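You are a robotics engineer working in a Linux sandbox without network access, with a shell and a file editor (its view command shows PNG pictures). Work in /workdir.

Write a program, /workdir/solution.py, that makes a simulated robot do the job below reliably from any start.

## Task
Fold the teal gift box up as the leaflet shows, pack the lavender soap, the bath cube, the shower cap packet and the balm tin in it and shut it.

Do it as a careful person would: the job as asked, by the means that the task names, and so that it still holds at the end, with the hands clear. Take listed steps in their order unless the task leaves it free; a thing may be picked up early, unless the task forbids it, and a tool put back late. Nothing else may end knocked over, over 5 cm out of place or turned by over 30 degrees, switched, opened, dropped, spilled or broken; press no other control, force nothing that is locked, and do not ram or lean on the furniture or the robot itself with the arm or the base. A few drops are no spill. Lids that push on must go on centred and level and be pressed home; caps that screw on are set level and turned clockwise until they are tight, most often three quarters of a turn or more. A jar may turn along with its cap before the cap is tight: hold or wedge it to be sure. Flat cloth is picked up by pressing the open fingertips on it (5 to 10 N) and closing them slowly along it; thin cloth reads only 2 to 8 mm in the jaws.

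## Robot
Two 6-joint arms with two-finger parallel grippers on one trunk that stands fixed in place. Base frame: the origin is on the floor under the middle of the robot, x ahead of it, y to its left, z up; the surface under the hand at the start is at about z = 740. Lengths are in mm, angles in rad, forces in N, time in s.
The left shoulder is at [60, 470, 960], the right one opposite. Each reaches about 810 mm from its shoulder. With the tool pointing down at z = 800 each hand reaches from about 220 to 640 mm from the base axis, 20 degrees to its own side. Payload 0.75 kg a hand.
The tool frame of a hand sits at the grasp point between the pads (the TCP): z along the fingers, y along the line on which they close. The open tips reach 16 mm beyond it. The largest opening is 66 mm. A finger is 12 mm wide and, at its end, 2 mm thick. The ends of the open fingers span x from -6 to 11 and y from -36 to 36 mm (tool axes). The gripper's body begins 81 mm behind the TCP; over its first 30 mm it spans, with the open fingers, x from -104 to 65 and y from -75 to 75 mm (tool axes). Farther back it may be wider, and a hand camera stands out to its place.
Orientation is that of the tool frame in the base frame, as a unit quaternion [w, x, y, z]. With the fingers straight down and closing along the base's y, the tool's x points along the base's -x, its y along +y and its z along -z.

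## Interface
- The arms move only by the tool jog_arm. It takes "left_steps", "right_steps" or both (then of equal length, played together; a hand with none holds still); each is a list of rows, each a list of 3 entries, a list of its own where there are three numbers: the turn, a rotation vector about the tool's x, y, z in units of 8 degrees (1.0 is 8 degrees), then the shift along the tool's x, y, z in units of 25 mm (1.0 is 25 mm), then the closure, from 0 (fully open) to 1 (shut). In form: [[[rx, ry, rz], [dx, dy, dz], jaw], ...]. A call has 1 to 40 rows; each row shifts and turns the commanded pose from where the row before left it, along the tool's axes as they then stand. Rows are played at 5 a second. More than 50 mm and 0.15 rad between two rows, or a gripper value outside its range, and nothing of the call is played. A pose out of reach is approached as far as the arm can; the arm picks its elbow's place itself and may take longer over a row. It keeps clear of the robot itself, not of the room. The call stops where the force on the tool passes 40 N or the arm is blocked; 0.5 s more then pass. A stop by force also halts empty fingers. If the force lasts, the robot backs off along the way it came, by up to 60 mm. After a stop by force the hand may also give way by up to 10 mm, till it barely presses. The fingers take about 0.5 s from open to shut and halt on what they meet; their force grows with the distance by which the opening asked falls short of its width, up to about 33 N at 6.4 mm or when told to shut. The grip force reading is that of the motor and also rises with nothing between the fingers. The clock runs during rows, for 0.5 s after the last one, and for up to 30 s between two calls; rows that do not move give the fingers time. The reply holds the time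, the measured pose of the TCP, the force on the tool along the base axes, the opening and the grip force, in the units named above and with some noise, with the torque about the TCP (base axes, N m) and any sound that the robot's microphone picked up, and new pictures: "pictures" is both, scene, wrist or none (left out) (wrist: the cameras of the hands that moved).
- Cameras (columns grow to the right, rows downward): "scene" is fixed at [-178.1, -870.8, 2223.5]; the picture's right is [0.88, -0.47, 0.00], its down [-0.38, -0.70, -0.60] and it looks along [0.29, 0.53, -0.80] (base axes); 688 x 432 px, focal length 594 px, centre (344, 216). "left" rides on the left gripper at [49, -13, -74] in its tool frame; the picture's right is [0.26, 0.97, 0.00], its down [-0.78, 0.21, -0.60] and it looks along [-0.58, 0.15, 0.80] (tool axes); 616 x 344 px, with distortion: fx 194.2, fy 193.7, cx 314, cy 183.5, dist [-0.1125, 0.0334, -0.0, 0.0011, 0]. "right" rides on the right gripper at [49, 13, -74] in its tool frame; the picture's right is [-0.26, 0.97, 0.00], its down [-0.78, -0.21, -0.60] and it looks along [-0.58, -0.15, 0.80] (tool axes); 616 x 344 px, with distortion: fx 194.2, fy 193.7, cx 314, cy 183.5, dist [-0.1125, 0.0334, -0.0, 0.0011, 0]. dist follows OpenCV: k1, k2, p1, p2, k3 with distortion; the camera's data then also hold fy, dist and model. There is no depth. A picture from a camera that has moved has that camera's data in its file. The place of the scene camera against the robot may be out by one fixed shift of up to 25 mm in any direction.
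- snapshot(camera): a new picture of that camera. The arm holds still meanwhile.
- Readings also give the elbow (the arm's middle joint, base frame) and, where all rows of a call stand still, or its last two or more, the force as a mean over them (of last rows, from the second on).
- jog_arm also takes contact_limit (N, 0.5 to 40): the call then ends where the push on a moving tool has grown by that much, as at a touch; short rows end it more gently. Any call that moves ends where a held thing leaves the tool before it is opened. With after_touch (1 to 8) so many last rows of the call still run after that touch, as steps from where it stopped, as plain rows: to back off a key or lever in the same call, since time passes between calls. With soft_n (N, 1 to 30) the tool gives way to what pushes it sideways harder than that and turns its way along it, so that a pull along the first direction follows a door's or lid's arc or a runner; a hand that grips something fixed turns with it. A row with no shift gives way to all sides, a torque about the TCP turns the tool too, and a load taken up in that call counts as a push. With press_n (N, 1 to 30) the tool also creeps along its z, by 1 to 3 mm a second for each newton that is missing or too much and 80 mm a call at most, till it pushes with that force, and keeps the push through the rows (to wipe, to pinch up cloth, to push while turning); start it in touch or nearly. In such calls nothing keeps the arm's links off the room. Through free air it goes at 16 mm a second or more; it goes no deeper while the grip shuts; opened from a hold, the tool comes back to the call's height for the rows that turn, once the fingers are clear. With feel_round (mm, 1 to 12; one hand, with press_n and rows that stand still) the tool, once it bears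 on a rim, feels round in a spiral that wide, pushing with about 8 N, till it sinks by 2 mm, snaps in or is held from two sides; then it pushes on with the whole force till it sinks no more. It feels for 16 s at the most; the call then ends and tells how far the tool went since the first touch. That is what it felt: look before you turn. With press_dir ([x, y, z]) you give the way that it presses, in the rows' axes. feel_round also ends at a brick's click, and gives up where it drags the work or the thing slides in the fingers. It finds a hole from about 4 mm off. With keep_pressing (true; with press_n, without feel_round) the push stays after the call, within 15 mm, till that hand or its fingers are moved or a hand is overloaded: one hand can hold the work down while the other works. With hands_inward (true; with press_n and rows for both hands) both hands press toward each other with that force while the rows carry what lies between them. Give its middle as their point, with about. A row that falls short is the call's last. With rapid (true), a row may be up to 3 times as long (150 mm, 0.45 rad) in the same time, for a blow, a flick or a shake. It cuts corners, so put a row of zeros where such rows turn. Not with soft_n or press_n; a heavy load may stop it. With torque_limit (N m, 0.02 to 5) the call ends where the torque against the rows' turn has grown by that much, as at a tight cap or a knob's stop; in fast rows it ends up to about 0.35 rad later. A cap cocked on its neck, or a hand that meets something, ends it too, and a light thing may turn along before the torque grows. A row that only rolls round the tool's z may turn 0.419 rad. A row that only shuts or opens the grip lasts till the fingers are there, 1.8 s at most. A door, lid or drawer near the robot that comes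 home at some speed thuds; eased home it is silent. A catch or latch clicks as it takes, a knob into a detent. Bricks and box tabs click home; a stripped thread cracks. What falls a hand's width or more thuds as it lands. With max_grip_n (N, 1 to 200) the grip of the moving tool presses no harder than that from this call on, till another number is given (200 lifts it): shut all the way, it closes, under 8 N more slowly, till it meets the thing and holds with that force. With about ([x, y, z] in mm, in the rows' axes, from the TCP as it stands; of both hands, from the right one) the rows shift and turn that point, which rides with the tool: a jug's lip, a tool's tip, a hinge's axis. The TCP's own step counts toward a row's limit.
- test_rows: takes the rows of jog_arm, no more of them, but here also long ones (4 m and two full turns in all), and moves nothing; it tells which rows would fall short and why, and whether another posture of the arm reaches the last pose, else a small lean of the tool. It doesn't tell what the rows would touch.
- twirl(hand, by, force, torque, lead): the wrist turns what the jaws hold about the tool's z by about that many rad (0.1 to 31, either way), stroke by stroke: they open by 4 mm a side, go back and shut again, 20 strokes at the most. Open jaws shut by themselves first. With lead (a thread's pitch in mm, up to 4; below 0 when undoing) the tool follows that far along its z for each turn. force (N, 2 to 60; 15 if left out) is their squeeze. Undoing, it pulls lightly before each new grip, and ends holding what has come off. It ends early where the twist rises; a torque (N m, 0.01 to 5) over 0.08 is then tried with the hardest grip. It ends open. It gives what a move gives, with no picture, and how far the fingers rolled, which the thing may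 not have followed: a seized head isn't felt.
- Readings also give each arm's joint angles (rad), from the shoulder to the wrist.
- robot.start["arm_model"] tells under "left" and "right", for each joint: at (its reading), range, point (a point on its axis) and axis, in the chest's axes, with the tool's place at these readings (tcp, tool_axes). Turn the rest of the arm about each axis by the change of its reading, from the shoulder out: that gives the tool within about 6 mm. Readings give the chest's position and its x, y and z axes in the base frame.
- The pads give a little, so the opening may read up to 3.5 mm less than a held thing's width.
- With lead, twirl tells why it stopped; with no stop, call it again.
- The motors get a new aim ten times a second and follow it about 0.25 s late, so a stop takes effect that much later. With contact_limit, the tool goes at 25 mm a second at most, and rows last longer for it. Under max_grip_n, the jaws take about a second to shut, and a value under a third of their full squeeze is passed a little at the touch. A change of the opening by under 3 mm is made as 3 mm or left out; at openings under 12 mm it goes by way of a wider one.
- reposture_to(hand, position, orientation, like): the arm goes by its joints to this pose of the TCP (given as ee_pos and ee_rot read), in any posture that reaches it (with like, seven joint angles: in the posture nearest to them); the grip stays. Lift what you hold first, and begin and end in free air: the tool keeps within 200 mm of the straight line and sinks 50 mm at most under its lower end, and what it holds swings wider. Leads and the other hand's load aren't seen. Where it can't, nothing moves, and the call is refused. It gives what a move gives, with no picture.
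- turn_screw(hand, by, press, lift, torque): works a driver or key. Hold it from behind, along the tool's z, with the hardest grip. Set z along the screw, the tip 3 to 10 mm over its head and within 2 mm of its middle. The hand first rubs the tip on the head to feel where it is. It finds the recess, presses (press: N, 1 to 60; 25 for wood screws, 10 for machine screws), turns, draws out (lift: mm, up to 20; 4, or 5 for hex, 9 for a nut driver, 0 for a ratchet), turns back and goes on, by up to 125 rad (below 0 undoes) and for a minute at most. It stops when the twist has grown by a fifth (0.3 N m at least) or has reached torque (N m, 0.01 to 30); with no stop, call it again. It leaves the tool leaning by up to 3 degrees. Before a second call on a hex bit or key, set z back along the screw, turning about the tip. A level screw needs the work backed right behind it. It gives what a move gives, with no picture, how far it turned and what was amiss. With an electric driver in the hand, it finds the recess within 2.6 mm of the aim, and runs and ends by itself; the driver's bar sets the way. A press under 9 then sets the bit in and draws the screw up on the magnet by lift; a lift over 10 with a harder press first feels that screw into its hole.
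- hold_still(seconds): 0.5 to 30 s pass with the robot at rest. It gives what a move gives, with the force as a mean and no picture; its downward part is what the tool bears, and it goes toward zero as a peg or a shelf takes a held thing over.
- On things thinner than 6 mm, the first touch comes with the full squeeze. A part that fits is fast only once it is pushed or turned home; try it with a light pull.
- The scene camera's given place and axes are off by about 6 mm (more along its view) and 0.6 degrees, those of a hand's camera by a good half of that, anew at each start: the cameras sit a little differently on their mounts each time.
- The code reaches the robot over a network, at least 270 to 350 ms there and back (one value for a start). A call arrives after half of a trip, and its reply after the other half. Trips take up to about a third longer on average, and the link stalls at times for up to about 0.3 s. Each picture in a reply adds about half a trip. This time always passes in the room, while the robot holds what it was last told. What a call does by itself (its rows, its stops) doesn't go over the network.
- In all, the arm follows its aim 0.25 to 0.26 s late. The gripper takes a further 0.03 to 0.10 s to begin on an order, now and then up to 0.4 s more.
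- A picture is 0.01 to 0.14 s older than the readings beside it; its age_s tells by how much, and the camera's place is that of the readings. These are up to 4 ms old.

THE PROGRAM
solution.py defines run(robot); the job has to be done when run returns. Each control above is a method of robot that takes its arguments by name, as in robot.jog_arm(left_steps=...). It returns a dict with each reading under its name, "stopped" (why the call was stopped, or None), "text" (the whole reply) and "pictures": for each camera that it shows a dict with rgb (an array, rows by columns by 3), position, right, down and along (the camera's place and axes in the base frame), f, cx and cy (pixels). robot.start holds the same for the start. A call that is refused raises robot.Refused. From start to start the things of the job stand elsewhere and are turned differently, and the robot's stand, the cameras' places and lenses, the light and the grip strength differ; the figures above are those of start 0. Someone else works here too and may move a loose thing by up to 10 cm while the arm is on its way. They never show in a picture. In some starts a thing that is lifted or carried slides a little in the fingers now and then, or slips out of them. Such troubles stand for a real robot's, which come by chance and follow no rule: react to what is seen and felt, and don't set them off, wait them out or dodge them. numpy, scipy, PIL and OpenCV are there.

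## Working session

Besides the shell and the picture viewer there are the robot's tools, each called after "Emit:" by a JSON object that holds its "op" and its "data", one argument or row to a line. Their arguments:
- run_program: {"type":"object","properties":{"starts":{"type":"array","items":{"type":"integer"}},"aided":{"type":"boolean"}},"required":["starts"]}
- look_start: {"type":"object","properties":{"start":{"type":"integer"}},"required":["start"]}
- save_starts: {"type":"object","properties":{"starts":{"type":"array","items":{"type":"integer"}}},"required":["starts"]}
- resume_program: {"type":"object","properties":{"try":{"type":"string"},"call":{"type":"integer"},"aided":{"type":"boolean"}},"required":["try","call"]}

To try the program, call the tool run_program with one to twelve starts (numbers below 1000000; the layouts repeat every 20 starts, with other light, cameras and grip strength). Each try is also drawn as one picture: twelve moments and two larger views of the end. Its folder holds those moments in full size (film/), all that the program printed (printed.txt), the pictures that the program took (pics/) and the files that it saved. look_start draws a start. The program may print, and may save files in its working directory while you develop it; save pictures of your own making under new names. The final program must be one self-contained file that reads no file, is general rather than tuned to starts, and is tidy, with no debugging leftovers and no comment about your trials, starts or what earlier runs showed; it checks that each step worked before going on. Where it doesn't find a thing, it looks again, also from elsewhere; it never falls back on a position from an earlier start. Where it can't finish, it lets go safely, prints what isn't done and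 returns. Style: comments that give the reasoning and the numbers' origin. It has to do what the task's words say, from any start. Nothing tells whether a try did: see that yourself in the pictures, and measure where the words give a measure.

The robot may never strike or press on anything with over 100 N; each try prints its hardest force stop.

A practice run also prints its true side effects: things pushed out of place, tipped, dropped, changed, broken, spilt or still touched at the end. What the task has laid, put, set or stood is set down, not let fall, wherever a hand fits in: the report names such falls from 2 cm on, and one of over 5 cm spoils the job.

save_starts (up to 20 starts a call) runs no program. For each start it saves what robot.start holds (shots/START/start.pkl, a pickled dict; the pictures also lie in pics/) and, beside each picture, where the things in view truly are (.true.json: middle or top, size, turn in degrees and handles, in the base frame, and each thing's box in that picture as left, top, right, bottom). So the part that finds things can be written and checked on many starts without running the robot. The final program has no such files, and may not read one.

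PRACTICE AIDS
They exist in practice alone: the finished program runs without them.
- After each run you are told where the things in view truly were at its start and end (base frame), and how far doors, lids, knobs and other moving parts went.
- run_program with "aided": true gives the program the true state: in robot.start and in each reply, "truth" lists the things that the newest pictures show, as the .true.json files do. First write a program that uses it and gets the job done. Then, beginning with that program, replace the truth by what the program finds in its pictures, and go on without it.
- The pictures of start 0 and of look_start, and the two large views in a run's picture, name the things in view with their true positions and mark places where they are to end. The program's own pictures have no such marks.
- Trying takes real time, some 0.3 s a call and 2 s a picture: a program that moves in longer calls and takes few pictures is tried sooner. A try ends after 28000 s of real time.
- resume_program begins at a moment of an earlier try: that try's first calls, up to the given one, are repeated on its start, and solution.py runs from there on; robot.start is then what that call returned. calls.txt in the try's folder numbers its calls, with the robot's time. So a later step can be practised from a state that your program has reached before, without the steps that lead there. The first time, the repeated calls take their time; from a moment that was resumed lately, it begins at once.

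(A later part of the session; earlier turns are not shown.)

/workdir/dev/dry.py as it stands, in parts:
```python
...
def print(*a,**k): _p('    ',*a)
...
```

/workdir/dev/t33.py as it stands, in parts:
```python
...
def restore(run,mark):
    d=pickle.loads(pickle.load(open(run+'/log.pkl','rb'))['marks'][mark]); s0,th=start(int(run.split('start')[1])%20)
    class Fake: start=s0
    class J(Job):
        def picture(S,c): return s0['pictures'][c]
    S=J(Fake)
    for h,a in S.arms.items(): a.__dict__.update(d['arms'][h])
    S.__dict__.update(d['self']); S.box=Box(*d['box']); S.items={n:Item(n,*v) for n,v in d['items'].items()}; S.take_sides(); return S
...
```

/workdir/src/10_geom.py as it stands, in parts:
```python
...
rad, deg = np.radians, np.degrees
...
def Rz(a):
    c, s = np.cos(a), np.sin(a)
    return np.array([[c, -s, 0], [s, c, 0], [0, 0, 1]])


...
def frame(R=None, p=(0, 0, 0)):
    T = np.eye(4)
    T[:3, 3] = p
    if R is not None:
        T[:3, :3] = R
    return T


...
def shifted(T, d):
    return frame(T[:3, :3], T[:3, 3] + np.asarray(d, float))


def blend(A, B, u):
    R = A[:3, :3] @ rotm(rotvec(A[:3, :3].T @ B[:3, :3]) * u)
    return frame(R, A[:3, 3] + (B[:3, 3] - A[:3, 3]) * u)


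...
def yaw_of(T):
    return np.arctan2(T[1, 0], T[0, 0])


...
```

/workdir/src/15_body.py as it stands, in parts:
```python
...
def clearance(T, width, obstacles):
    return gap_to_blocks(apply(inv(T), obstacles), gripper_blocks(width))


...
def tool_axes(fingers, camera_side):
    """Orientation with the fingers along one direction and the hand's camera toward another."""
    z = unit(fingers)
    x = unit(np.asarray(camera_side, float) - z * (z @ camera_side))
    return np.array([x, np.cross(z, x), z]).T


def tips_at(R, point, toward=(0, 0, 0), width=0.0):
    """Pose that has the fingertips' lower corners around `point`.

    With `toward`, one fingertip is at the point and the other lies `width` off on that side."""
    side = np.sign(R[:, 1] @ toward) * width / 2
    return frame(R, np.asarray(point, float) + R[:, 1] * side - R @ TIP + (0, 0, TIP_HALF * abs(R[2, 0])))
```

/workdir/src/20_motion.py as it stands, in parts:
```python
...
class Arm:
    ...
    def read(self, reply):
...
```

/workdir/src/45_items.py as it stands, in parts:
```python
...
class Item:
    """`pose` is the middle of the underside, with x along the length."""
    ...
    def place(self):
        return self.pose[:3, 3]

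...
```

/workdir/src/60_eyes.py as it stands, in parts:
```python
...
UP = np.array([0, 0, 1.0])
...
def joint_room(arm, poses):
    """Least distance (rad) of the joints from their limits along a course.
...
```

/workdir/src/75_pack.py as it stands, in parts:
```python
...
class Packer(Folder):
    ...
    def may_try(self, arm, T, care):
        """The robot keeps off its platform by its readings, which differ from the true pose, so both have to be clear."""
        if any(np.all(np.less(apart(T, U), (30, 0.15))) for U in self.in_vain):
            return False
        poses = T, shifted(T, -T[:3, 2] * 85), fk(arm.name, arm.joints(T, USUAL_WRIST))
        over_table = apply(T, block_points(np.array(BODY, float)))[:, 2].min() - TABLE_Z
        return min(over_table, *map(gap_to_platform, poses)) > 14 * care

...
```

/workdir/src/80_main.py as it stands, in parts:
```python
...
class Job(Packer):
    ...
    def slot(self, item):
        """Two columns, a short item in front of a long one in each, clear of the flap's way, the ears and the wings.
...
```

```bash
cd /workdir; cat src/10_geom.py src/15_body.py src/20_motion.py
```

```text
from contextlib import contextmanager, suppress
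from functools import partial
from itertools import product

import numpy as np
import cv2
from scipy.optimize import least_squares
from scipy.spatial.transform import Rotation

rad, deg = np.radians, np.degrees
HANDS = ('left', 'right')
TABLE_Z = 740.0


class Failed(Exception):
    """A step could not be done; the text says which."""


# --------------------------------------------------------------------------
# Rigid transforms (4 x 4, mm)
# --------------------------------------------------------------------------
def Rx(a):
    c, s = np.cos(a), np.sin(a)
    return np.array([[1, 0, 0], [0, c, -s], [0, s, c]])


def Ry(a):
    c, s = np.cos(a), np.sin(a)
    return np.array([[c, 0, s], [0, 1, 0], [-s, 0, c]])


def Rz(a):
    c, s = np.cos(a), np.sin(a)
    return np.array([[c, -s, 0], [s, c, 0], [0, 0, 1]])


def rotm(v):
    return cv2.Rodrigues(np.asarray(v, float))[0]


def rotvec(R):
    return Rotation.from_matrix(R).as_rotvec()


def frame(R=None, p=(0, 0, 0)):
    T = np.eye(4)
    T[:3, 3] = p
    if R is not None:
        T[:3, :3] = R
    return T


def inv(T):
    return frame(T[:3, :3].T, -T[:3, :3].T @ T[:3, 3])


def apply(T, P):
    return np.asarray(P, float) @ T[:3, :3].T + T[:3, 3]


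def twist(x):
    """Small motion from six numbers: turn (mrad), shift (mm)."""
    return frame(rotm(np.asarray(x[:3]) / 1000), x[3:6])


def untwist(T):
    return np.r_[rotvec(T[:3, :3]) * 1000, T[:3, 3]]


def shifted(T, d):
    return frame(T[:3, :3], T[:3, 3] + np.asarray(d, float))


def blend(A, B, u):
    R = A[:3, :3] @ rotm(rotvec(A[:3, :3].T @ B[:3, :3]) * u)
    return frame(R, A[:3, 3] + (B[:3, 3] - A[:3, 3]) * u)


def apart(A, B):
    """Distance (mm) and angle (rad) between two poses."""
    cos = (np.trace(A[:3, :3].T @ B[:3, :3]) - 1) / 2
    return np.linalg.norm(A[:3, 3] - B[:3, 3]), np.arccos(np.clip(cos, -1, 1))


def unit(v):
    v = np.asarray(v, float)
    return v / (np.linalg.norm(v, axis=-1, keepdims=True) + 1e-12)


def wrap(a):
    return (a + np.pi) % (2 * np.pi) - np.pi


def yaw_of(T):
    return np.arctan2(T[1, 0], T[0, 0])


def on_table(x, y, yaw):
    return frame(Rz(yaw), (x, y, TABLE_Z))


# --------------------------------------------------------------------------
# Arm kinematics.  Lengths and ranges are those of robot.start["arm_model"],
# turned back to zero angles; the unused third joint is left out.
# --------------------------------------------------------------------------
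UPPER_ARM = np.array([59.5, 0, 300.0])
FOREARM, WRIST_TO_TCP = 300.0, 199.8
Q_LOW = np.array([-3.054, -1.815, 0.035, -3.054, -1.832, -3.054])
Q_HIGH = np.array([3.054, 1.2217, 3.106, 3.054, 2.199, 3.054])
SHOULDER = {'left': np.array([60.0, 470, 960]), 'right': np.array([60.0, -470, 960])}
JOINT_SIGN = {'left': np.array([-1, 1, 1, -1, 1, -1]), 'right': np.ones(6)}
DOWN = np.diag([-1.0, 1, -1])


def chain(hand, q):
    """A point on each joint's axis, the axes, and the tool's pose."""
    R0 = Rz(q[0])
    R1 = R0 @ Ry(q[1])
    R2 = R1 @ Ry(q[2])
    R3 = R2 @ Rz(q[3])
    R4 = R3 @ Ry(q[4])
    R5 = R4 @ Rz(q[5])
    S = SHOULDER[hand]
    E = S + R1 @ UPPER_ARM
    W = E + R2[:, 2] * FOREARM
    axes = np.array([R0[:, 2], R0[:, 1], R0[:, 1], R2[:, 2], R3[:, 1], R4[:, 2]])
    return np.array([S, S, E, W, W, W]), axes, frame(R5, W + R5[:, 2] * WRIST_TO_TCP)


def fk(hand, q):
    return chain(hand, q)[2]


def levers(hand, q):
    """Motion of the TCP (mm) per rad of each joint, 3 x 6."""
    points, axes, T = chain(hand, q)
    return np.cross(axes, T[:3, 3] - points).T


def ik(hand, T, near=None):
    """Elbow-up joint angles for a pose, with the wrist bent the usual way or nearest to `near`; None beyond reach."""
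    W = T[:3, 3] - WRIST_TO_TCP * T[:3, 2] - SHOULDER[hand]
    r = np.hypot(W[0], W[1])
    upper, kink = np.hypot(UPPER_ARM[0], UPPER_ARM[2]), np.arctan2(UPPER_ARM[0], UPPER_ARM[2])
    cos = (r * r + W[2] ** 2 - upper ** 2 - FOREARM ** 2) / (2 * upper * FOREARM)
    if abs(cos) > 1:
        return None
    bend = np.arccos(cos)
    q0 = np.arctan2(W[1], W[0])
    q1 = np.arctan2(r, W[2]) - np.arctan2(FOREARM * np.sin(bend), upper + FOREARM * cos) - kink
    M = (Rz(q0) @ Ry(q1 + bend + kink)).T @ T[:3, :3]
    a, b, c = np.arctan2(M[1, 2], M[0, 2]), np.arccos(np.clip(M[2, 2], -1, 1)), np.arctan2(M[2, 1], -M[2, 0])
    if near is None:
        return np.array([q0, q1, bend + kink, a, b, c])
    wrists = [near[3:] + wrap(np.array(w) - near[3:]) for w in ([a, b, c], [a + np.pi, -b, c + np.pi])]
    return np.r_[q0, q1, bend + kink, min(wrists, key=lambda w: np.abs(w - near[3:]).sum())]


def in_range(q, margin=0.0):
    return q is not None and bool(np.all(q >= Q_LOW + margin) and np.all(q <= Q_HIGH - margin))


def gravity_torque(hand, q):
    """Rough load on each joint (N m) from typical link masses (kg); it sets friction and sag."""
    points, axes, T = chain(hand, q)
    S, E, W = points[1:4]
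    links = [(0.8, S + (E - S) * 0.7, 1), (0.32, E + (W - E) * 0.35, 2), (0.41, E + (W - E) * 0.83, 3),
             (0.12, W + T[:3, 2] * 45, 4), (0.85, W + T[:3, 2] * 105 - T[:3, 0] * 25, 5)]
    torque = np.zeros(6)
    for mass, centre, last in links:
        arm = (centre - points)[:last + 1]
        torque[:last + 1] += 9.81e-3 * mass * (arm[:, 0] * axes[:last + 1, 1] - arm[:, 1] * axes[:last + 1, 0])
    return torque



# --------------------------------------------------------------------------
# The gripper's shape, as blocks (x0, x1, y0, y1, z0, z1) in the tool frame.
# Sizes are the stated ones, filled in from pictures of one hand by the other.
# --------------------------------------------------------------------------
OPEN = 66.0
TIP = np.array([2.5, 0, 15.7])      # middle of the line between the fingertips
TIP_HALF = 4.5                      # half the width of a fingertip
BODY = [(-18, 35, -75, 75, -110, -75),      # rail
        (35, 68, -35, 35, -100, -70),       # camera
        (-125, -30, -25, 25, -160, -100),   # bracket opposite the camera
        (-30, 30, -35, 35, -240, -110)]     # wrist
FINGER = [(-3, 8, 0, 4, 8, 15.7), (-8, 13, 0, 9, -5, 8), (-15, 20, 0, 16, -22, -5), (-27, 32, 0, 27, -75, -22)]
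PLATFORM = np.array([(-400, 180, -680, 680, 770, 830)], float)      # the plate that the arms stand on


def gripper_blocks(width, fingers=True):
    blocks = list(BODY)
    for x0, x1, y0, y1, z0, z1 in FINGER if fingers else []:
        blocks += [(x0, x1, width / 2 + y0, width / 2 + y1, z0, z1), (x0, x1, -width / 2 - y1, -width / 2 - y0, z0, z1)]
    return np.array(blocks, float)


def block_points(blocks):
    grid = np.stack(np.meshgrid(*[(0, 0.5, 1)] * 3), -1).reshape(-1, 3)
    return (blocks[:, None, ::2] + grid * (blocks[:, None, 1::2] - blocks[:, None, ::2])).reshape(-1, 3)


def gap_to_blocks(points, blocks):
    """Least distance from points to blocks; below zero inside one."""
    d = np.maximum(blocks[:, ::2] - points[:, None], points[:, None] - blocks[:, 1::2])
    return (np.linalg.norm(np.maximum(d, 0), axis=2) + np.minimum(d.max(2), 0)).min()


def clearance(T, width, obstacles):
    return gap_to_blocks(apply(inv(T), obstacles), gripper_blocks(width))


def gap_to_platform(T, width=OPEN):
    return gap_to_blocks(apply(T, block_points(gripper_blocks(width))), PLATFORM)


def gap_between_hands(A, width_a, B, width_b):
    a, b = gripper_blocks(width_a), gripper_blocks(width_b)
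    return min(gap_to_blocks(apply(inv(B) @ A, block_points(a)), b), gap_to_blocks(apply(inv(A) @ B, block_points(b)), a))


def gap_to_forearm(A, hand, B):
    """From a gripper at A to the forearm, about 35 mm in radius, of the hand that is at B."""
    elbow, wrist = chain(hand, ik(hand, B))[0][2:4]
    return gap_to_blocks(apply(inv(A), np.linspace(elbow, wrist, 8)), np.array(BODY, float)) - 35


def tool_axes(fingers, camera_side):
    """Orientation with the fingers along one direction and the hand's camera toward another."""
    z = unit(fingers)
    x = unit(np.asarray(camera_side, float) - z * (z @ camera_side))
    return np.array([x, np.cross(z, x), z]).T


def tips_at(R, point, toward=(0, 0, 0), width=0.0):
    """Pose that has the fingertips' lower corners around `point`.

    With `toward`, one fingertip is at the point and the other lies `width` off on that side."""
    side = np.sign(R[:, 1] @ toward) * width / 2
    return frame(R, np.asarray(point, float) + R[:, 1] * side - R @ TIP + (0, 0, TIP_HALF * abs(R[2, 0])))


# --------------------------------------------------------------------------
# Motion.  All poses here are true ones: the readings plus the errors that
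# the calibration finds.
# --------------------------------------------------------------------------
STIFFNESS = np.array([43.0, 265, 227, 10, 37, 10])     # N m / rad of the joints
ROW_TIME = 0.2
USUAL_WRIST = np.array([0, 0, 0, 0, 1.2, 0])
NO_LOAD = np.zeros(6)


class Stopped(Failed):
    """The robot cut a move short."""


class Arm:
    def __init__(self, name, reply):
        self.name = name
        self.side = np.sign(SHOULDER[name][1])
        self.offset = np.zeros(6)       # true minus read joint angles
        self.base = np.eye(4)           # slight tilt and shift of the whole arm
        self.mount = np.eye(4)          # true camera against the camera as given
        self.trim = np.zeros(6)         # learnt rest error of the joints
        self.read(reply)
        self.goal, self.opening, self.load = self.pose, OPEN, NO_LOAD       # what the hand is meant to do
        self.forget_aim()

    def forget_aim(self):
        """After a stop the motors' aim is only known to lie near the readings."""
        self.aim, self.aim_known = self.q.copy(), False

    def read(self, reply):
        coarse = np.array(reply[self.name + '_joint angles'])[[0, 1, 3, 4, 5, 6]] * JOINT_SIGN[self.name]
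        # The position is given more finely than the angles, so it corrects them.
        J = levers(self.name, coarse)
        miss = np.array(reply[self.name + '_ee_pos']) - fk(self.name, coarse)[:3, 3]
        self.q = coarse + J.T @ np.linalg.solve(J @ J.T + 1e4 * np.eye(3), miss)
        self.width = reply[self.name + '_width']
        self.felt = np.array(reply[self.name + '_ft_force'])

    @property
    def pose(self):
        return self.base @ fk(self.name, self.q + self.offset)

    def joints(self, T, near=None):
        """Joint readings at which the tool truly has pose T."""
        q = ik(self.name, inv(self.base) @ T, (self.q if near is None else near) + self.offset)
        return None if q is None else q - self.offset

    def aim_for(self, q, way, load):
        """The aim that brings the soft joints to q, moving in direction `way` (-1..1 each), under a load.

        Sag and dead band (mrad) were fitted to the rest errors after free moves."""
        g = gravity_torque(self.name, q)
        sag = np.array([0, 2.7 * g[1] + 1, 4, 8.5 * g[3], 4 * g[4], 0]) / 1000
        band = np.array([2.5, 6.5 + 1.5 * abs(g[1]), 7.5, 3.3, 5.2, 5]) / 1000
        points, axes, T = chain(self.name, q + self.offset)
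        torque = np.cross(axes, T[:3, 3] - points) @ load[:3] + axes @ load[3:]
        return np.clip(q - sag - self.trim + way * band + torque / 1000 / STIFFNESS, Q_LOW + 0.003, Q_HIGH - 0.003)


class Path:
    """Way points for one hand; a step is (pose, opening, load), and one step makes one row."""

    def __init__(self, arm):
        self.arm = arm
        self.steps = []
        self.end = (arm.goal, arm.opening, arm.load)

    def to(self, T=None, speed=60.0, opening=None, push=None, at=None, rows=None):
        """Straight on to T, at `speed` mm/s (a rad of turn counts as 200 mm).

        `push` is the force (N) that the hand is to put on the work by then, at the point `at`."""
        A, opening0, load0 = self.end
        T = A if T is None else T
        opening = opening0 if opening is None else opening
        load = load0
        if push is not None:
            lever = T[:3, :3] @ TIP if at is None else at - T[:3, 3]
            load = np.r_[np.zeros(3) + push, np.cross(lever, np.zeros(3) + push)]
        length, angle = apart(A, T)
        n = rows or max(1, int(np.ceil(max(length, 200 * angle) / (speed * ROW_TIME))))
        for u in np.arange(1, n + 1) / n:
            self.steps.append((blend(A, T, u), opening0 + (opening - opening0) * u, load0 + (load - load0) * u))
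        self.end = self.steps[-1]
        return self

    def by(self, shift, speed=60.0, **more):
        return self.to(shifted(self.end[0], shift), speed, **more)

    def through(self, poses, speed):
        for T in poses:
            self.to(T, speed)
        return self

    def wait(self, rows):
        return self.to(rows=rows)

    def swing(self, T, opening=None, speed=170.0):
        """On to T along a line that is straight in the joints, for long moves in free air."""
        arm = self.arm
        q0, q1 = ik(arm.name, self.end[0], arm.q), ik(arm.name, T)
        if q1 is None:
            raise Failed('the %s hand cannot reach %s' % (arm.name, T[:3, 3].round()))
        n = int(np.abs((q1 - q0) * [550, 550, 400, 200, 200, 150]).max() / (speed * ROW_TIME)) + 1
        for u in np.arange(1, n + 1) / n:
            self.to(fk(arm.name, q0 + (q1 - q0) * u), opening=opening, push=0, rows=1)
        return self


class Rig:
    def __init__(self, robot):
        self.robot = robot
        self.reply = robot.start
        self.heard = ''
        self.arms = {h: Arm(h, robot.start) for h in HANDS}

    def take(self, reply):
        self.reply = reply
        self.heard += str(reply.get('heard', ''))
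        for arm in self.arms.values():
            arm.read(reply)

    def wait(self, seconds):
        self.take(self.robot.hold_still(seconds=seconds))

    def regain_aim(self, arm):
        """Rows count from the motors' aim; one absolute move, in free air, makes it known."""
        T = fk(arm.name, arm.aim)
        x, y, z, w = Rotation.from_matrix(T[:3, :3]).as_quat()
        like = np.insert(arm.aim * JOINT_SIGN[arm.name], 2, 0.0)
        self.take(self.robot.reposture_to(hand=arm.name, position=T[:3, 3].tolist(), orientation=[w, x, y, z],
                                          like=like.tolist()))
        arm.aim_known = True

    def aims(self, path, rows):
        """Joint aims and openings for a path, drawn out to `rows` rows."""
        arm = path.arm
        steps = path.steps + [path.end] * (rows - len(path.steps))
        q, way, out = arm.q, np.zeros(6), []
        for T, opening, load in steps:
            new = arm.joints(T, q)
            if not in_range(new):
                raise Failed('the %s hand cannot reach %s' % (arm.name, T[:3, 3].round()))
            way = np.clip(way + (new - q) / 0.002, -1, 1)
            q = new
            out.append((arm.aim_for(q, way, load), opening))
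        # Two rows let the joints arrive; the last takes the friction lead off, so they do not creep on.
        return out + [out[-1]] * 2 + [(arm.aim_for(q, 0, load), opening)], q, way

    def play(self, *paths, learn=False, **options):
        """Play paths of one or both hands together."""
        rows = max(len(p.steps) for p in paths)
        plans = [self.aims(p, rows) for p in paths]
        table = []      # per row, the row of each hand
        last = [p.arm.aim for p in paths]
        for k in range(rows + 3):
            new = [plan[0][k] for plan in plans]
            moves = [apart(fk(p.arm.name, a), fk(p.arm.name, b)) for p, a, (b, _) in zip(paths, last, new)]
            parts = int(max(max(d / 45, a / 0.135) for d, a in moves)) + 1     # limits of one row
            for i in range(parts):
                line = []
                for p, a, (b, opening) in zip(paths, last, new):
                    D = inv(fk(p.arm.name, a + (b - a) * i / parts)) @ fk(p.arm.name, a + (b - a) * (i + 1) / parts)
                    line.append([(deg(rotvec(D[:3, :3])) / 8).tolist(), (D[:3, 3] / 25).tolist(),
                                 float(np.clip(1 - opening / OPEN, 0, 1))])
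                table.append(line)
            last = [b for b, _ in new]
        for part in np.array_split(np.arange(len(table)), (len(table) + 39) // 40):
            steps = {p.arm.name + '_steps': [table[k][i] for k in part] for i, p in enumerate(paths)}
            self.take(self.robot.jog_arm(**steps, **options))
            if self.reply['stopped'] or any('out of reach' in key for key in self.reply):
                for p in paths:
                    p.arm.goal, p.arm.opening, p.arm.load = p.arm.pose, p.arm.width, NO_LOAD
                # A stop sets the aim of the resting hand to its readings, too.
                for arm in self.arms.values() if self.reply['stopped'] else [p.arm for p in paths]:
                    arm.forget_aim()
                raise Stopped('a move was cut short: %s' % (self.reply['stopped'] or 'out of reach'))
        for p, (aims, q, way) in zip(paths, plans):
            arm = p.arm
            arm.aim = aims[-1][0]
            arm.goal, arm.opening, arm.load = p.end
            if learn:
                arm.trim = np.clip(arm.trim + 0.2 * np.clip(arm.q - q, -0.01, 0.01) * (np.abs(way) > 0.99), -0.012, 0.012)

    def settle(self, *arms, within=1.2, tries=4):
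        """Nudge hands that stand in free air until the readings are on the goal."""
        for _ in range(tries):
            off = [a for a in arms if apart(a.pose, a.goal)[0] > within]
            if not off:
                break
            self.play(*[Path(a).wait(1) for a in off], learn=True)
```

```bash
cd /workdir; ls runs | tail -12; for r in 059_start140 059_start230; do echo == $r; tail -40 runs/$r/trace.txt | cut -c1-220; done
```

```text
053_start90
054_start69
055_start69
056_start69
057_start133
058_start133
059_start140
059_start154
059_start176
059_start197
059_start218
059_start230
== 059_start140
== mark inner call 332 t 1070.8
[356]#35 v3 398,64,178 flap:0 inner:69(!92) top:0(!88)
[368]#36 v3 399,66,178 flap:18 inner:69(!92) top:0(!88)
[375]#37 v2 398,65,178 back:38 lid:-1 flap:20 inner:69(!92) front:101(!90) top:0(!87)
== mark back call 376 t 1213.7
[391]#38 v3 398,65,178 !off [ 1.  -3.3] tilt 0 wing-:66 back:37 lid:1 flap:8 inner:69(!92) front:101(!90) top:0(!87)
[402]#39 v3 398,67,178 wing-:102 back:36 lid:-1 flap:12(!9) inner:69(!92) front:101(!90) top:0(!87)
== mark wingF call 403 t 1320.0
[410]#40 v2 397,68,178 wing+:66 back:37 lid:-3 flap:1 inner:69(!92) front:101(!90) top:0(!87)
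[419]#41 v3 397,68,178 wing+:103 back:34 lid:-3 flap:3 inner:69(!92) front:101(!90) top:0(!87)
== mark wingN call 420 t 1391.4
[433]#42 v2 398,68,177 flap:81 back:19 lid:-2 inner:69(!92) front:101(!90) top:0(!87)
== mark flap call 434 t 1451.7
   #43 spot soap left [515. 386. 740.] m0.8  err [ 4.4 -2.6] -1
   #44 spot soap left [516. 386. 740.] m0.9  err [ 5.  -3.2] -0
[450]#45 v3 395,66,177 top:0(!87) front:101(!90) inner:69(!92)
   #46 spot soap left [433.  38. 742.] m1.2  err [ 1.4 -1.6] 2
   MISHAP 450
[461]#47 v3 402,68,177 !off [ 4.6 -1.1] tilt 0 top:0(!87) front:101(!90) inner:69(!92)
   #48 spot cube scene [ 410. -513.  740.] m2.2  err [-3.9 -4.7] 5
   MISHAP 464
[476]#49 v3 402,67,177 !off [ 5.1 -1.5] tilt 0 top:0(!87) front:101(!90) inner:69(!92)
   #50 spot cube scene [ 410. -512.  740.] m1.9  err [-3.8 -3.9] 4
   MISHAP 479
[491]#51 v3 402,67,177 !off [ 5.1 -1.6] tilt 0 top:0(!87) front:101(!90) inner:69(!92)
   #52 spot cube scene [ 410. -512.  740.] m1.9  err [-3.8 -3.9] 4
   MISHAP 494
[509]#53 v4 399,67,177 top:0(!87) front:101(!90) inner:69(!92)
   #54 spot cube scene [ 409. -510.  740.] m1.9  err [-4.6 -1.8] -1
   MISHAP 512
[523]#55 v3 402,67,177 !off [ 5.4 -2.1] tilt 0 top:0(!87) front:101(!90) inner:69(!92)
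   #56 spot cube scene [ 409. -510.  740.] m1.9  err [-4.6 -1.8] -1
   MISHAP 526
[541]#57 v4 397,67,177 top:0(!87) front:101(!90) inner:69(!92)
   #58 spot cube scene [ 409. -510.  740.] m2.1  err [-4.5 -1.9] -1
   MISHAP 544
[555]#59 v3 399,69,177 top:0(!87) front:101(!90) inner:69(!92)
   #60 spot cube scene [ 410. -512.  740.] m2.2  err [-4.1 -4.4] 5
NOT DONE not everything is packed
   MISHAP 558
== 059_start230
[418]#45 v3 397,55,178 !off [-5.5 -1.5] tilt 0 wing-:67 back:39 lid:-4 flap:13 inner:70(!92) top:0(!88)
[429]#46 v3 396,59,178 !off [-7.3  1.6] tilt 0 wing-:101 back:34 lid:-1 flap:14 inner:70(!92) top:0(!87)
== mark wingF call 430 t 1385.1
[437]#47 v2 397,56,178 !off [-6.4 -0.8] tilt 0 wing+:66 back:36 lid:-3 flap:3 inner:70(!92) top:0(!87)
   STOP 439 stopped in row 20 (right hand): the held thing left the tool; the commanded pose is now the measured one
[449]#48 v3 397,58,178 !off [-5.9  1.4] tilt 0 wing+:101 back:35 lid:-5 flap:4 inner:70(!92) top:0(!87)
== mark wingN call 450 t 1459.8
[465]#49 v2 394,60,177 !off [-6.7  0.1] tilt 0 flap:80 back:20 lid:-2 inner:70(!92) top:0(!87)
== mark flap call 466 t 1523.3
   #50 spot soap left [541. 452. 740.] m0.6  err [-8.   0.6] 0
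   #51 spot soap left [541. 452. 740.] m0.5  err [-8.  1.] 1
[482]#52 v3 395,58,177 !off [-7.7 -0.5] tilt 0 top:0(!87) inner:70(!92)
   #53 spot soap left [430.  28. 742.] m2.3  err [-5.8 -1.9] -0
   #54 spot cube right [ 313. -510.  740.] m0.9  err [-3.3  0.4] -3
   #55 spot cube right [ 313. -509.  740.] m1.9  err [-3.2  0.7] 2
[498]#56 v2 395,57,177 !off [-7.7 -0.9] tilt 0 top:0(!87) inner:70(!92)
   #57 spot cube right [361.  98. 742.] m1.0  err [-6.5  1.3] 2
   MISHAP 498
[508]#58 v3 397,56,177 !off [-6.4 -1.8] tilt 0 top:0(!87) inner:70(!92)
   #59 spot tin scene [310. 512. 740.] m1.1  err [-11.9  -0.5] -11
   MISHAP 511
[521]#60 v3 397,58,177 !off [-6.1  0.2] tilt 0 top:0(!87) inner:70(!92)
   #61 spot tin scene [311. 513. 740.] m0.8  err [-11.   -0.5] -11
   MISHAP 524
[534]#62 v3 394,55,177 !off [-8.5 -2.9] tilt 0 top:0(!87) inner:70(!92)
   #63 spot tin scene [311. 512. 740.] m0.9  err [-11.1  -0.6] -11
   MISHAP 537
[547]#64 v3 395,55,176 !off [-8.1 -3. ] tilt 0 top:0(!87) inner:70(!92)
   #65 spot tin scene [311. 513. 740.] m0.7  err [-10.7  -0.1] -11
   MISHAP 550
[560]#66 v3 394,55,176 !off [-8.7 -3.3] tilt 0 top:0(!87) inner:70(!92)
   #67 spot tin scene [311. 513. 740.] m0.7  err [-10.7  -0.3] -11
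   MISHAP 563
[573]#68 v3 395,55,177 !off [-8.5 -3.1] tilt 0 top:0(!87) inner:70(!92)
   #69 spot tin scene [311. 513. 740.] m0.7  err [-10.7  -0.4] -11
   MISHAP 576
[586]#70 v3 397,57,177 !off [-5.9 -1.1] tilt 0 top:0(!87) inner:70(!92)
   #71 spot tin scene [311. 513. 740.] m0.7  err [-10.7  -0.4] -11
NOT DONE not everything is packed
   MISHAP 589
```

```bash
cd /workdir; cat > dev/t36.py <<'EOF'
exec(open('/workdir/dev/t33.py').read().split("if __name__")[0])
def why(S,item,goals):
    obstacles, gap = S.obstacles(but=item.name), item.size[1] + 10
    arms = sorted(S.arms.values(), key=lambda a: -a.side * item.place[1])
    arm=arms[0]
    print(item.name,item.place.round(),deg(yaw_of(item.pose)).round(),[g[:3,3].round() for g in goals][0],deg(arm.offset).round(1))
    for lean in rad((0,12,22,32)):
        for turn, camera, goal in product(np.arange(min(item.ways,4)) * 2 * np.pi / min(item.ways,4), (1, -1), goals):
            start = item.pose @ frame(Rz(turn))
            grasp = tips_at(tool_axes((np.sin(lean), 0, -np.cos(lean)), (camera, 0, 0)), (0, 0, 2.5))
            course = [shifted(blend(start, goal, u), UP * 70 * (0 < u < 1)) @ grasp for u in np.linspace(0, 1, 8)]
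            print(round(deg(lean)),round(deg(turn)),camera,round(deg(yaw_of(goal))),'room %.2f'%joint_room(arm,course),S.may_try(arm,course[0],1),[round(clearance(T@grasp,gap,obstacles),1) for T in (start,goal)])
if __name__=='__main__':
    S=restore('runs/059_start140','flap'); print({n:i.place.round() for n,i in S.items.items()})
    S.items['soap']=Item('soap',*pickle.loads(pickle.dumps(S.items['soap'].__dict__)).values()) if 0 else S.items['soap']
    it=S.items['cube']; g=[S.slot(it)@frame(Rz(y)) for y in (np.pi/2,-np.pi/2)]
    why(S,it,g)
EOF
python3 dev/t36.py; cat src/45_items.py
```

```text
{'lavender soap': array([517., 380., 740.]), 'balm tin': array([273., 344., 740.]), 'shower cap packet': array([ 539., -451.,  740.]), 'bath cube': array([ 411., -510.,  740.])}


# --------------------------------------------------------------------------
# The things to pack.  Each has a colour of its own; sizes were measured.
# --------------------------------------------------------------------------
ITEMS = {   # length, width, height; hue and its spread (degrees); least saturation
    'lavender soap': ((62, 42, 22), 265, 30, 0.25),
    'bath cube': ((34, 34, 24), 24, 12, 0.45),
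    'balm tin': ((40, 40, 20), 346, 26, 0.2),
    'shower cap packet': ((58, 40, 18), 217, 15, 0.35),
}
COMPASS = np.array([Rz(a)[:2, 0] for a in rad(np.arange(0, 360, 15))])


class Item:
    """`pose` is the middle of the underside, with x along the length."""

    def __init__(self, name, pose, size=None):
        self.name, self.pose = name, pose
        self.size = np.array(ITEMS[name][0] if size is None else size, float)
        square = self.size[0] == self.size[1]
        self.ways = 12 if square and 'tin' in name else 4 if square else 2       # turns that look alike
        ring = COMPASS if self.ways == 12 else np.array([(1, 1), (-1, 1), (-1, -1), (1, -1)])
        self.corners = np.array([(x / 2, y / 2, z) for x, y in ring for z in (0, 1)]) * self.size
        self.block = np.c_[self.corners.min(0), self.corners.max(0)].reshape(1, 6)

    @property
    def place(self):
        return self.pose[:3, 3]

    def points(self):
        return apply(self.pose, self.corners)


def spot_item(view, name, ground):
    """The item as one picture shows it, and how ill its outline fits (mm).

    `ground` gives the height of what lies at a place."""
    size, hue, spread, saturation = ITEMS[name]
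    h, s, v = cv2.split(view.hsv)
    mask = np.uint8((np.abs((h - hue + 180) % 360 - 180) < spread) & (s > saturation) & (s * v > 15))
    mask = cv2.medianBlur(mask, 3)
    # A white band across the label cuts the colour in two.
    count, labels = cv2.connectedComponents(cv2.dilate(mask, np.ones((3, 3) if view.name == 'scene' else (11, 11))))
    found = []
    for label in range(1, count):
        hull = cv2.convexHull(np.float32(np.argwhere((labels == label) & (mask > 0))[:, ::-1]))[:, 0]
        ray, eye = view.ray((hull.min(0) + hull.max(0)) / 2), view.pose[:3, 3]
        if len(hull) < 4 or ray[2] > -0.2:
            continue
        place = eye + ray * (TABLE_Z + size[2] / 2 - eye[2]) / ray[2]
        item = Item(name, frame(None, (*place[:2], ground(place))))
        share = cv2.contourArea(hull) / cv2.contourArea(cv2.convexHull(np.float32(view.project(item.points())[0])))
        # The table reaches about so far; other furniture has things of these colours too.
        if 0.2 < share < 2 and 150 < place[0] < 820 and abs(place[1]) < 660:
            found.append(fit_item(view, item, hull))
    return min(found, key=lambda f: f[1], default=(None, np.inf))


def fit_item(view, item, hull):
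    """Match how far the outline reaches in each direction of the picture, lying flat or on a long side."""
    extent = hull @ COMPASS.T
    beyond = hull[extent.argmax(0)] + 4 * COMPASS
    clear = view.sample(view.dark, beyond, 1.0) < 0.5      # neither the robot nor the picture's border cuts it off
    pixel = np.linalg.norm(item.place - view.pose[:3, 3]) / view.f[0]
    length, width, height = item.size
    fits = []
    for size, handicap in (((length, width, height), 0), ((length, height, width), 1)):
        shape = Item(item.name, None, size)

        def placed(x):
            return item.pose @ frame(Rz(x[2] / 30), (x[0], x[1], 0))

        def errors(x):
            miss = (view.project(apply(placed(x), shape.corners))[0] @ COMPASS.T).max(0) - extent.max(0) - x[3]
            return np.r_[np.where(clear, miss, np.minimum(miss, 0) + miss / 10) * pixel, x[3] * 2 * pixel]

        for yaw in np.arange(0, 2 * np.pi / shape.ways, np.pi / 4):
            fit = least_squares(errors, [0, 0, yaw * 30, 0], loss='soft_l1', max_nfev=15)
            misfit = np.abs(fit.fun).mean() + handicap + 4 * (1 - clear.mean()) ** 2
            fits.append((Item(item.name, placed(fit.x), size), misfit))
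    return min(fits, key=lambda f: f[1])Traceback (most recent call last):
  File "/workdir/dev/t36.py", line 15, in <module>
    S.items['soap']=Item('soap',*pickle.loads(pickle.dumps(S.items['soap'].__dict__)).values()) if 0 else S.items['soap']
                                                                                                          ~~~~~~~^^^^^^^^
KeyError: 'soap'
```

```bash
cd /workdir; cat src/30_box.py src/60_eyes.py
```

```text
# --------------------------------------------------------------------------
# The box, as rigid panels on hinges.  Box frame: origin on the table under
# the middle of the floor, +y toward the lid.  Outlines (mm) were measured on
# the flat blank; names end in + or - for the side in x.
# --------------------------------------------------------------------------
CARD = 1.9


def _panels():
    def both(half):
        return half + [(-x, y) for x, y in half[::-1]]

    # name: (parent, point on the hinge, axis about which it folds up, outline)
    table = {
        'floor': (None, (0, 0), (1, 0), both([(96, -79.5), (96, 79.5)])),
        'front': ('floor', (0, -79.5), (-1, 0), both([(95.5, -131.5), (95.5, -79.5)])),
        'top': ('front', (0, -131.5), (-1, 0), both([(94, -136.5), (94, -131.5)])),
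        'inner': ('top', (0, -136.5), (-1, 0), both([(91, -187.5), (93.7, -136.5)])),
        'back': ('floor', (0, 79.5), (1, 0), both([(95.5, 79.5), (95.5, 131.5)])),
        'lid': ('back', (0, 131.5), (1, 0), both([(93, 131.5), (93, 283.6)])),
        'flap': ('lid', (0, 283.6), (1, 0), both([(88.2, 283.6), (76.6, 328)])),
    }
    for s, tag in ((1, '+'), (-1, '-')):
        def mirrored(points):
            return [(s * x, y) for x, y in points][::s]

        table['side' + tag] = ('floor', (96 * s, 0), (0, -s), mirrored([(96, -77), (148, -77), (148, 77), (96, 77)]))
        table['ear_f' + tag] = ('side' + tag, (122 * s, -77), (-1, 0), mirrored(
            [(98, -137.8), (136.6, -137.8), (146.6, -117.6), (146.6, -77), (98, -77)]))
        table['ear_b' + tag] = ('side' + tag, (122 * s, 77), (1, 0), mirrored(
            [(98, 77), (146.6, 77), (146.6, 113.7), (136.6, 133.8), (98, 133.8)]))
        table['wing' + tag] = ('lid', (93 * s, 208), (0, -s), mirrored(
            [(93, 135.6), (108.2, 141.2), (123, 157.8), (137.5, 184.8), (137.5, 261.1), (93, 278.8)]))
    return {name: (parent, np.r_[point, CARD / 2], np.r_[axis, 0.0], np.array(outline, float))
            for name, (parent, point, axis, outline) in table.items()}


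PANELS = _panels()
NAMES = list(PANELS)
CREASES = NAMES[1:]


class Box:
    """Pose of the floor and the angle (degrees) of each crease."""

    def __init__(self, pose, angles=None):
        self.pose = pose
        self.angles = dict.fromkeys(CREASES, 0.0)
        self.angles.update(angles or {})

    def but(self, changes=None, pose=None):
        return Box(self.pose if pose is None else pose, {**self.angles, **(changes or {})})

    def frames(self):
        """For each panel, the transform from its place in the flat blank to the base frame."""
        out = {'floor': self.pose}
        for name in CREASES:
            parent, point, axis, _ = PANELS[name]
            R = rotm(axis * rad(self.angles[name]))
            out[name] = out[parent] @ frame(R, point - R @ point)
        return out


RIM_STEP = 6.0


def _edge_samples():
    """Points along the panels' rims: panel, point, outward direction, and whether it is a hinge."""
    rows = []
    hinges = [(NAMES.index(n), NAMES.index(PANELS[n][0]), PANELS[n][1][:2], PANELS[n][2][:2]) for n in CREASES]
    for i, name in enumerate(NAMES):
        outline = PANELS[name][3]
        for a, b in zip(outline, np.roll(outline, -1, 0)):
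            length = np.linalg.norm(b - a)
            if length < 8:
                continue
            d = (b - a) / length
            mate = -1
            for child, parent, point, axis in hinges:
                if i in (child, parent) and abs(d @ axis) > 0.999 and abs((a - point) @ [-d[1], d[0]]) < 0.1:
                    mate = child + parent - i
            for u in np.linspace(3, length - 3, int(length / RIM_STEP) + 1):
                p = a + d * u
                tab = name == 'inner' and p[1] < -187 and 36 < abs(p[0]) < 72
                rows.append((i, p[0], p[1] - 2 * tab, d[1], -d[0], mate))
    rows = np.array(rows)
    zero = np.zeros((len(rows), 1))
    return rows[:, 0].astype(int), np.hstack([rows[:, 1:3], zero + CARD / 2]), np.hstack([rows[:, 3:5], zero]), \
        rows[:, 5].astype(int)


RIM_PANEL, RIM_POINT, RIM_OUT, RIM_MATE = _edge_samples()
# Outlines in six pieces an edge, since the hands' lenses bend straight lines.
OUTLINE_PANEL = np.concatenate([[i] * 6 * len(PANELS[n][3]) for i, n in enumerate(NAMES)])
OUTLINE_POINT = np.array([np.r_[a + (b - a) * k / 6, CARD / 2] for *_, outline in PANELS.values()
                          for a, b in zip(outline, np.roll(outline, -1, 0)) for k in range(6)])


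def carried(frames, panels, points):
    """Where points of the flat blank are, given the panel of each."""
    F = np.array([frames[n] for n in NAMES])[panels]
    return np.einsum('nij,nj->ni', F[:, :3, :3], points) + F[:, :3, 3]


def carried_by(name):
    """A panel and all that hang on it."""
    return [name] + [n for child in CREASES if PANELS[child][0] == name for n in carried_by(child)]


RIM_MOVED = {name: np.isin(RIM_PANEL, [NAMES.index(n) for n in carried_by(name)]) for name in NAMES}


def panel_hits(frames, origin, rays):
    """Distance along each ray to each panel (inf where it misses), rays x panels."""
    out = np.full((len(rays), len(NAMES)), np.inf)
    for i, name in enumerate(NAMES):
        back = inv(frames[name])
        o, d = apply(back, origin), rays @ back[:3, :3].T
        t = (CARD / 2 - o[2]) / np.where(np.abs(d[:, 2]) < 1e-9, 1e-9, d[:, 2])
        p = o[:2] + t[:, None] * d[:, :2]
        outline = PANELS[name][3]
        edge = np.roll(outline, -1, 0) - outline
        normal = np.c_[edge[:, 1], -edge[:, 0]]
        inside = np.all(p @ normal.T <= (outline * normal).sum(1), 1) & (t > 0)
        out[inside, i] = t[inside]
    return out



# --------------------------------------------------------------------------
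# Getting about and looking
# --------------------------------------------------------------------------
UP = np.array([0, 0, 1.0])
TRAVEL_Z = TABLE_Z + 95     # fingertips pass over standing walls at this height
LEAFLET_X = 600             # the leaflet stands behind the work, from about here on


def leaning(lean, toward):
    """Fingers down, with the wrist leaning `lean` degrees toward the side that the camera is on."""
    return tool_axes(-UP * np.cos(rad(lean)) - np.asarray(toward) * np.sin(rad(lean)), toward)


def joint_room(arm, poses):
    """Least distance (rad) of the joints from their limits along a course.

    The shoulder counts fourfold: near full reach it needs little angle for much way."""
    q, room = USUAL_WRIST, np.inf
    for T in poses:
        q = arm.joints(T, q)
        if q is None:
            return -np.inf
        room = min(room, (q - Q_LOW).min(), ((Q_HIGH - q) * (1, 4, 1, 1, 1, 1)).min())
    return room


class Station(Rig):
    """The robot together with what it knows about its cameras and the things on the table."""

    def __init__(self, robot):
        super().__init__(robot)
        self.scene_pose, self.box, self.items = None, None, {}
        self.rng = np.random.default_rng(0)
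        self.mounts = {h: inv(fk(h, self.arms[h].q)) @ View(h, self.picture(h)).given for h in HANDS}

    def other(self, arm):
        return self.arms[HANDS[arm.name == 'left']]

    # -- moving in free air ---------------------------------------------------
    def obstacles(self, but=None):
        points = [apply(item.pose, block_points(item.block)) for name, item in self.items.items() if name != but]
        return np.vstack(points + [carried(self.box.frames(), RIM_PANEL, RIM_POINT) if self.box else UP * TABLE_Z])

    def ground(self, place):
        """Height of the table, or of the card that lies on it, at a place."""
        hits = panel_hits(self.box.frames(), np.r_[place[:2], TABLE_Z + 300], -UP[None])[0]
        return min(TABLE_Z + 300 + CARD / 2 - hits[np.isfinite(hits)], default=TABLE_Z)

    def room(self, arm, T, opening, obstacles):
        """Gap between a hand at T and whatever is nearest to it."""
        if joint_room(arm, [T]) < 0.01:
            return -np.inf
        other = self.other(arm)
        return min(clearance(T, opening, obstacles), gap_to_platform(T, opening),
                   gap_between_hands(T, opening, other.goal, other.opening),
                   gap_to_forearm(T, other.name, other.goal), gap_to_forearm(other.goal, arm.name, T))

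    def drawn_back(self, T):
        """The pose at travel height from which the hand comes down to T: back along its lean, away from the other hand."""
        slant = np.clip(T[1, 2] / min(T[2, 2], -0.01), -0.7, 0.7)
        return shifted(T, np.array([0, slant, 1]) * max(0, TRAVEL_Z - apply(T, TIP)[2]))

    def rise(self, path):
        if path.end[2].any():
            path.to(push=0, rows=2).by(UP * 6, rows=2)
        return path.to(self.drawn_back(path.end[0]), speed=100)

    def route(self, arm, T, opening):
        """Up, across at a height that clears everything, and down to T.  Returns the path and the least gap on the way across."""
        obstacles, best, most = self.obstacles(), None, -np.inf
        for extra in (0, 35, 70, 110):
            path = self.rise(Path(arm)).by(UP * extra, 120)
            first, above = len(path.steps), shifted(self.drawn_back(T), UP * extra)
            if joint_room(arm, [path.end[0]]) < 0 or joint_room(arm, [above]) < 0:
                break
            path.swing(above, opening)
            room = min(self.room(arm, pose, width, obstacles) for pose, width, _ in path.steps[first:])
            if room > most + 1:
                best, most = path.to(self.drawn_back(T), 120).to(T, 90), room
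            if room > 12:
                break
        return best, most

    def go_over(self, arm, T, opening):
        """A free hand comes to rest within 2 mm or so; far more than that means that the aim has strayed."""
        for _ in range(2):
            if not arm.aim_known:
                self.play(self.rise(Path(arm)))
                self.regain_aim(arm)
            path, _ = self.route(arm, T, opening)
            if path is None:
                raise Failed('the %s hand cannot reach %s' % (arm.name, T[:3, 3].round()))
            self.play(path, learn=True)
            if apart(arm.pose, T)[0] < 6:
                return
            arm.aim_known = False

    def park(self, *arms):
        for arm in arms:
            if apart(arm.goal, rest_pose(arm.name))[0] > 5:
                self.go_over(arm, rest_pose(arm.name), OPEN)
                self.regain_aim(arm)

    # -- pictures ---------------------------------------------------------------
    def picture(self, camera):
        return self.robot.snapshot(camera=camera)['pictures'][camera]

    def look(self, *cameras):
        """New pictures, with the cameras where they truly are."""
        views = [View(name, self.picture(name)) for name in cameras]
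        for view in views:
            if view.name != 'scene':
                arm = self.arms[view.name]
                view.q = ik(arm.name, view.given @ inv(self.mounts[arm.name]), arm.q)
                view.pose = camera_pose(arm.name, view.q, self.mounts[arm.name], (arm.offset, arm.base, arm.mount))
            elif self.scene_pose is not None:
                view.pose = self.scene_pose
        return views

    def calibrate(self):
        """Find the blank and, on it, the errors of the arms and cameras."""
        arms = self.arms.values()
        for arm in arms:
            self.regain_aim(arm)
        self.play(*[Path(arm).swing(rest_pose(arm.name), OPEN) for arm in arms])
        (before, *others), views = self.look('scene', *HANDS), []
        middle = apply(find_blank([before] + others), (0, 60, 0))
        for arm in arms:
            for T in calibration_poses(arm.name, middle, 7, self.rng):
                self.play(Path(arm).swing(T), learn=True)
                views += self.look(arm.name)
            self.play(Path(arm).swing(rest_pose(arm.name)), learn=True)
        after, = self.look('scene')
        found, blank = fit_calibration(views, self.mounts, find_blank([after] + views))
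        before.pose = locate_camera(after, Box(blank), (20, 12, 6, 3, 3))[0]
        if apart(track_box([before], Box(blank), {}).pose, blank)[0] > 5:
            raise Failed('the blank was moved while it was measured')
        self.box, self.scene_pose = Box(blank), before.pose
        for arm in arms:
            arm.offset, arm.base, arm.mount = found[arm.name]
            arm.goal = arm.pose

    def about(self, name, doubt):
        angle = self.box.angles[name]
        return angle - doubt, angle, angle + doubt

    def vantage(self, arm, view, what, used):
        """A new pose for the hand, with the way there free, from which its camera tells most about a crease or the place."""
        panel = 'floor' if what in PLACE else what
        middle = apply(self.box.frames()[panel], np.r_[PANELS[panel][3].mean(0), 0])
        boxes = [self.box] if what in PLACE else [self.box.but({what: a}) for a in self.about(what, 6)]
        mount, obstacles, options = self.mounts[arm.name] @ arm.mount, self.obstacles(), []
        for lean, distance, toward in product((8, 35), (180, 240), COMPASS[::3]):
            R = leaning(lean, np.r_[toward, 0])
            sight = R @ unit(TIP + (18, 0, 0) - mount[:3, 3])       # just over the fingertips
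            T = frame(R, middle - sight * distance - R @ mount[:3, 3])
            if joint_room(arm, [T]) > 0.4 and all(apart(T, U)[0] > 50 for U in used) and self.room(arm, T, OPEN, obstacles) > 25 \
                    and apply(T, block_points(gripper_blocks(OPEN)))[:, 0].max() < LEAFLET_X:
                options.append((min(telling(view, box, what, T @ mount) for box in boxes), T))
        options.sort(key=lambda option: -option[0])
        return next((T for merit, T in options[:5] if merit > 0.5 and self.route(arm, T, OPEN)[1] > 8), None)

    def see(self, arm, loose=None):
        """Bring the model of the box up to date; `loose` is as for track_box.

        While the pictures leave something unconfirmed, the hand looks again from where that shows best."""
        loose, guess = loose or {}, self.box
        needs = {name: 2.0 for name, (low, _, high) in loose.items() if high - low > 20} | dict.fromkeys(PLACE, 5.0)
        views, used = self.look('scene', arm.name), [arm.goal]
        for looks_left in (3, 2, 1, 0):
            self.box = track_box(views, guess, loose)
            if agreement(views[0], self.box) < 0.65:
                best = max(recover_box(views, guess, loose), key=partial(agreement, views[0]))
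                if agreement(views[0], best) > agreement(views[0], self.box) + 0.1:
                    self.box = guess = best
                    loose = {n: (min(low, best.angles[n] - 5), best.angles[n], high) for n, (low, _, high) in loose.items()}
            met = {what: sum(telling(view, self.box, what) for view in views[1:]) / need for what, need in needs.items()}
            poses = (self.vantage(arm, views[-1], what, used) for what in sorted(met, key=met.get) if looks_left and met[what] < 1)
            T = next((T for T in poses if T is not None), None)
            if T is None:
                return views
            self.go_over(arm, T, OPEN)
            views, used = views + self.look(arm.name), used + [T]

    def search(self):
        """Pictures of the table: from where the cameras are, then from more and more other places."""
        yield from self.look('scene', *HANDS)
        for x, y, lean in ((380, 380, 28), (330, 420, 3), (400, 130, 10), (480, 250, 25)):
            for arm in self.arms.values():
                self.go_over(arm, frame(leaning(lean, (-1, 0, 0)), (x, y * arm.side, 940)), OPEN)
                yield from self.look(arm.name)
                if y < 200:
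                    self.park(arm)

    def find(self, *names):
        missing = list(names)
        for view in self.search() if missing else ():
            for name in missing[:]:
                item, misfit = spot_item(view, name, self.ground)
                if misfit < 3.5:
                    self.items[name] = item
                    missing.remove(name)
            if not missing:
                return
        if missing:
            raise Failed('the %s is nowhere to be seen' % missing[0])
```

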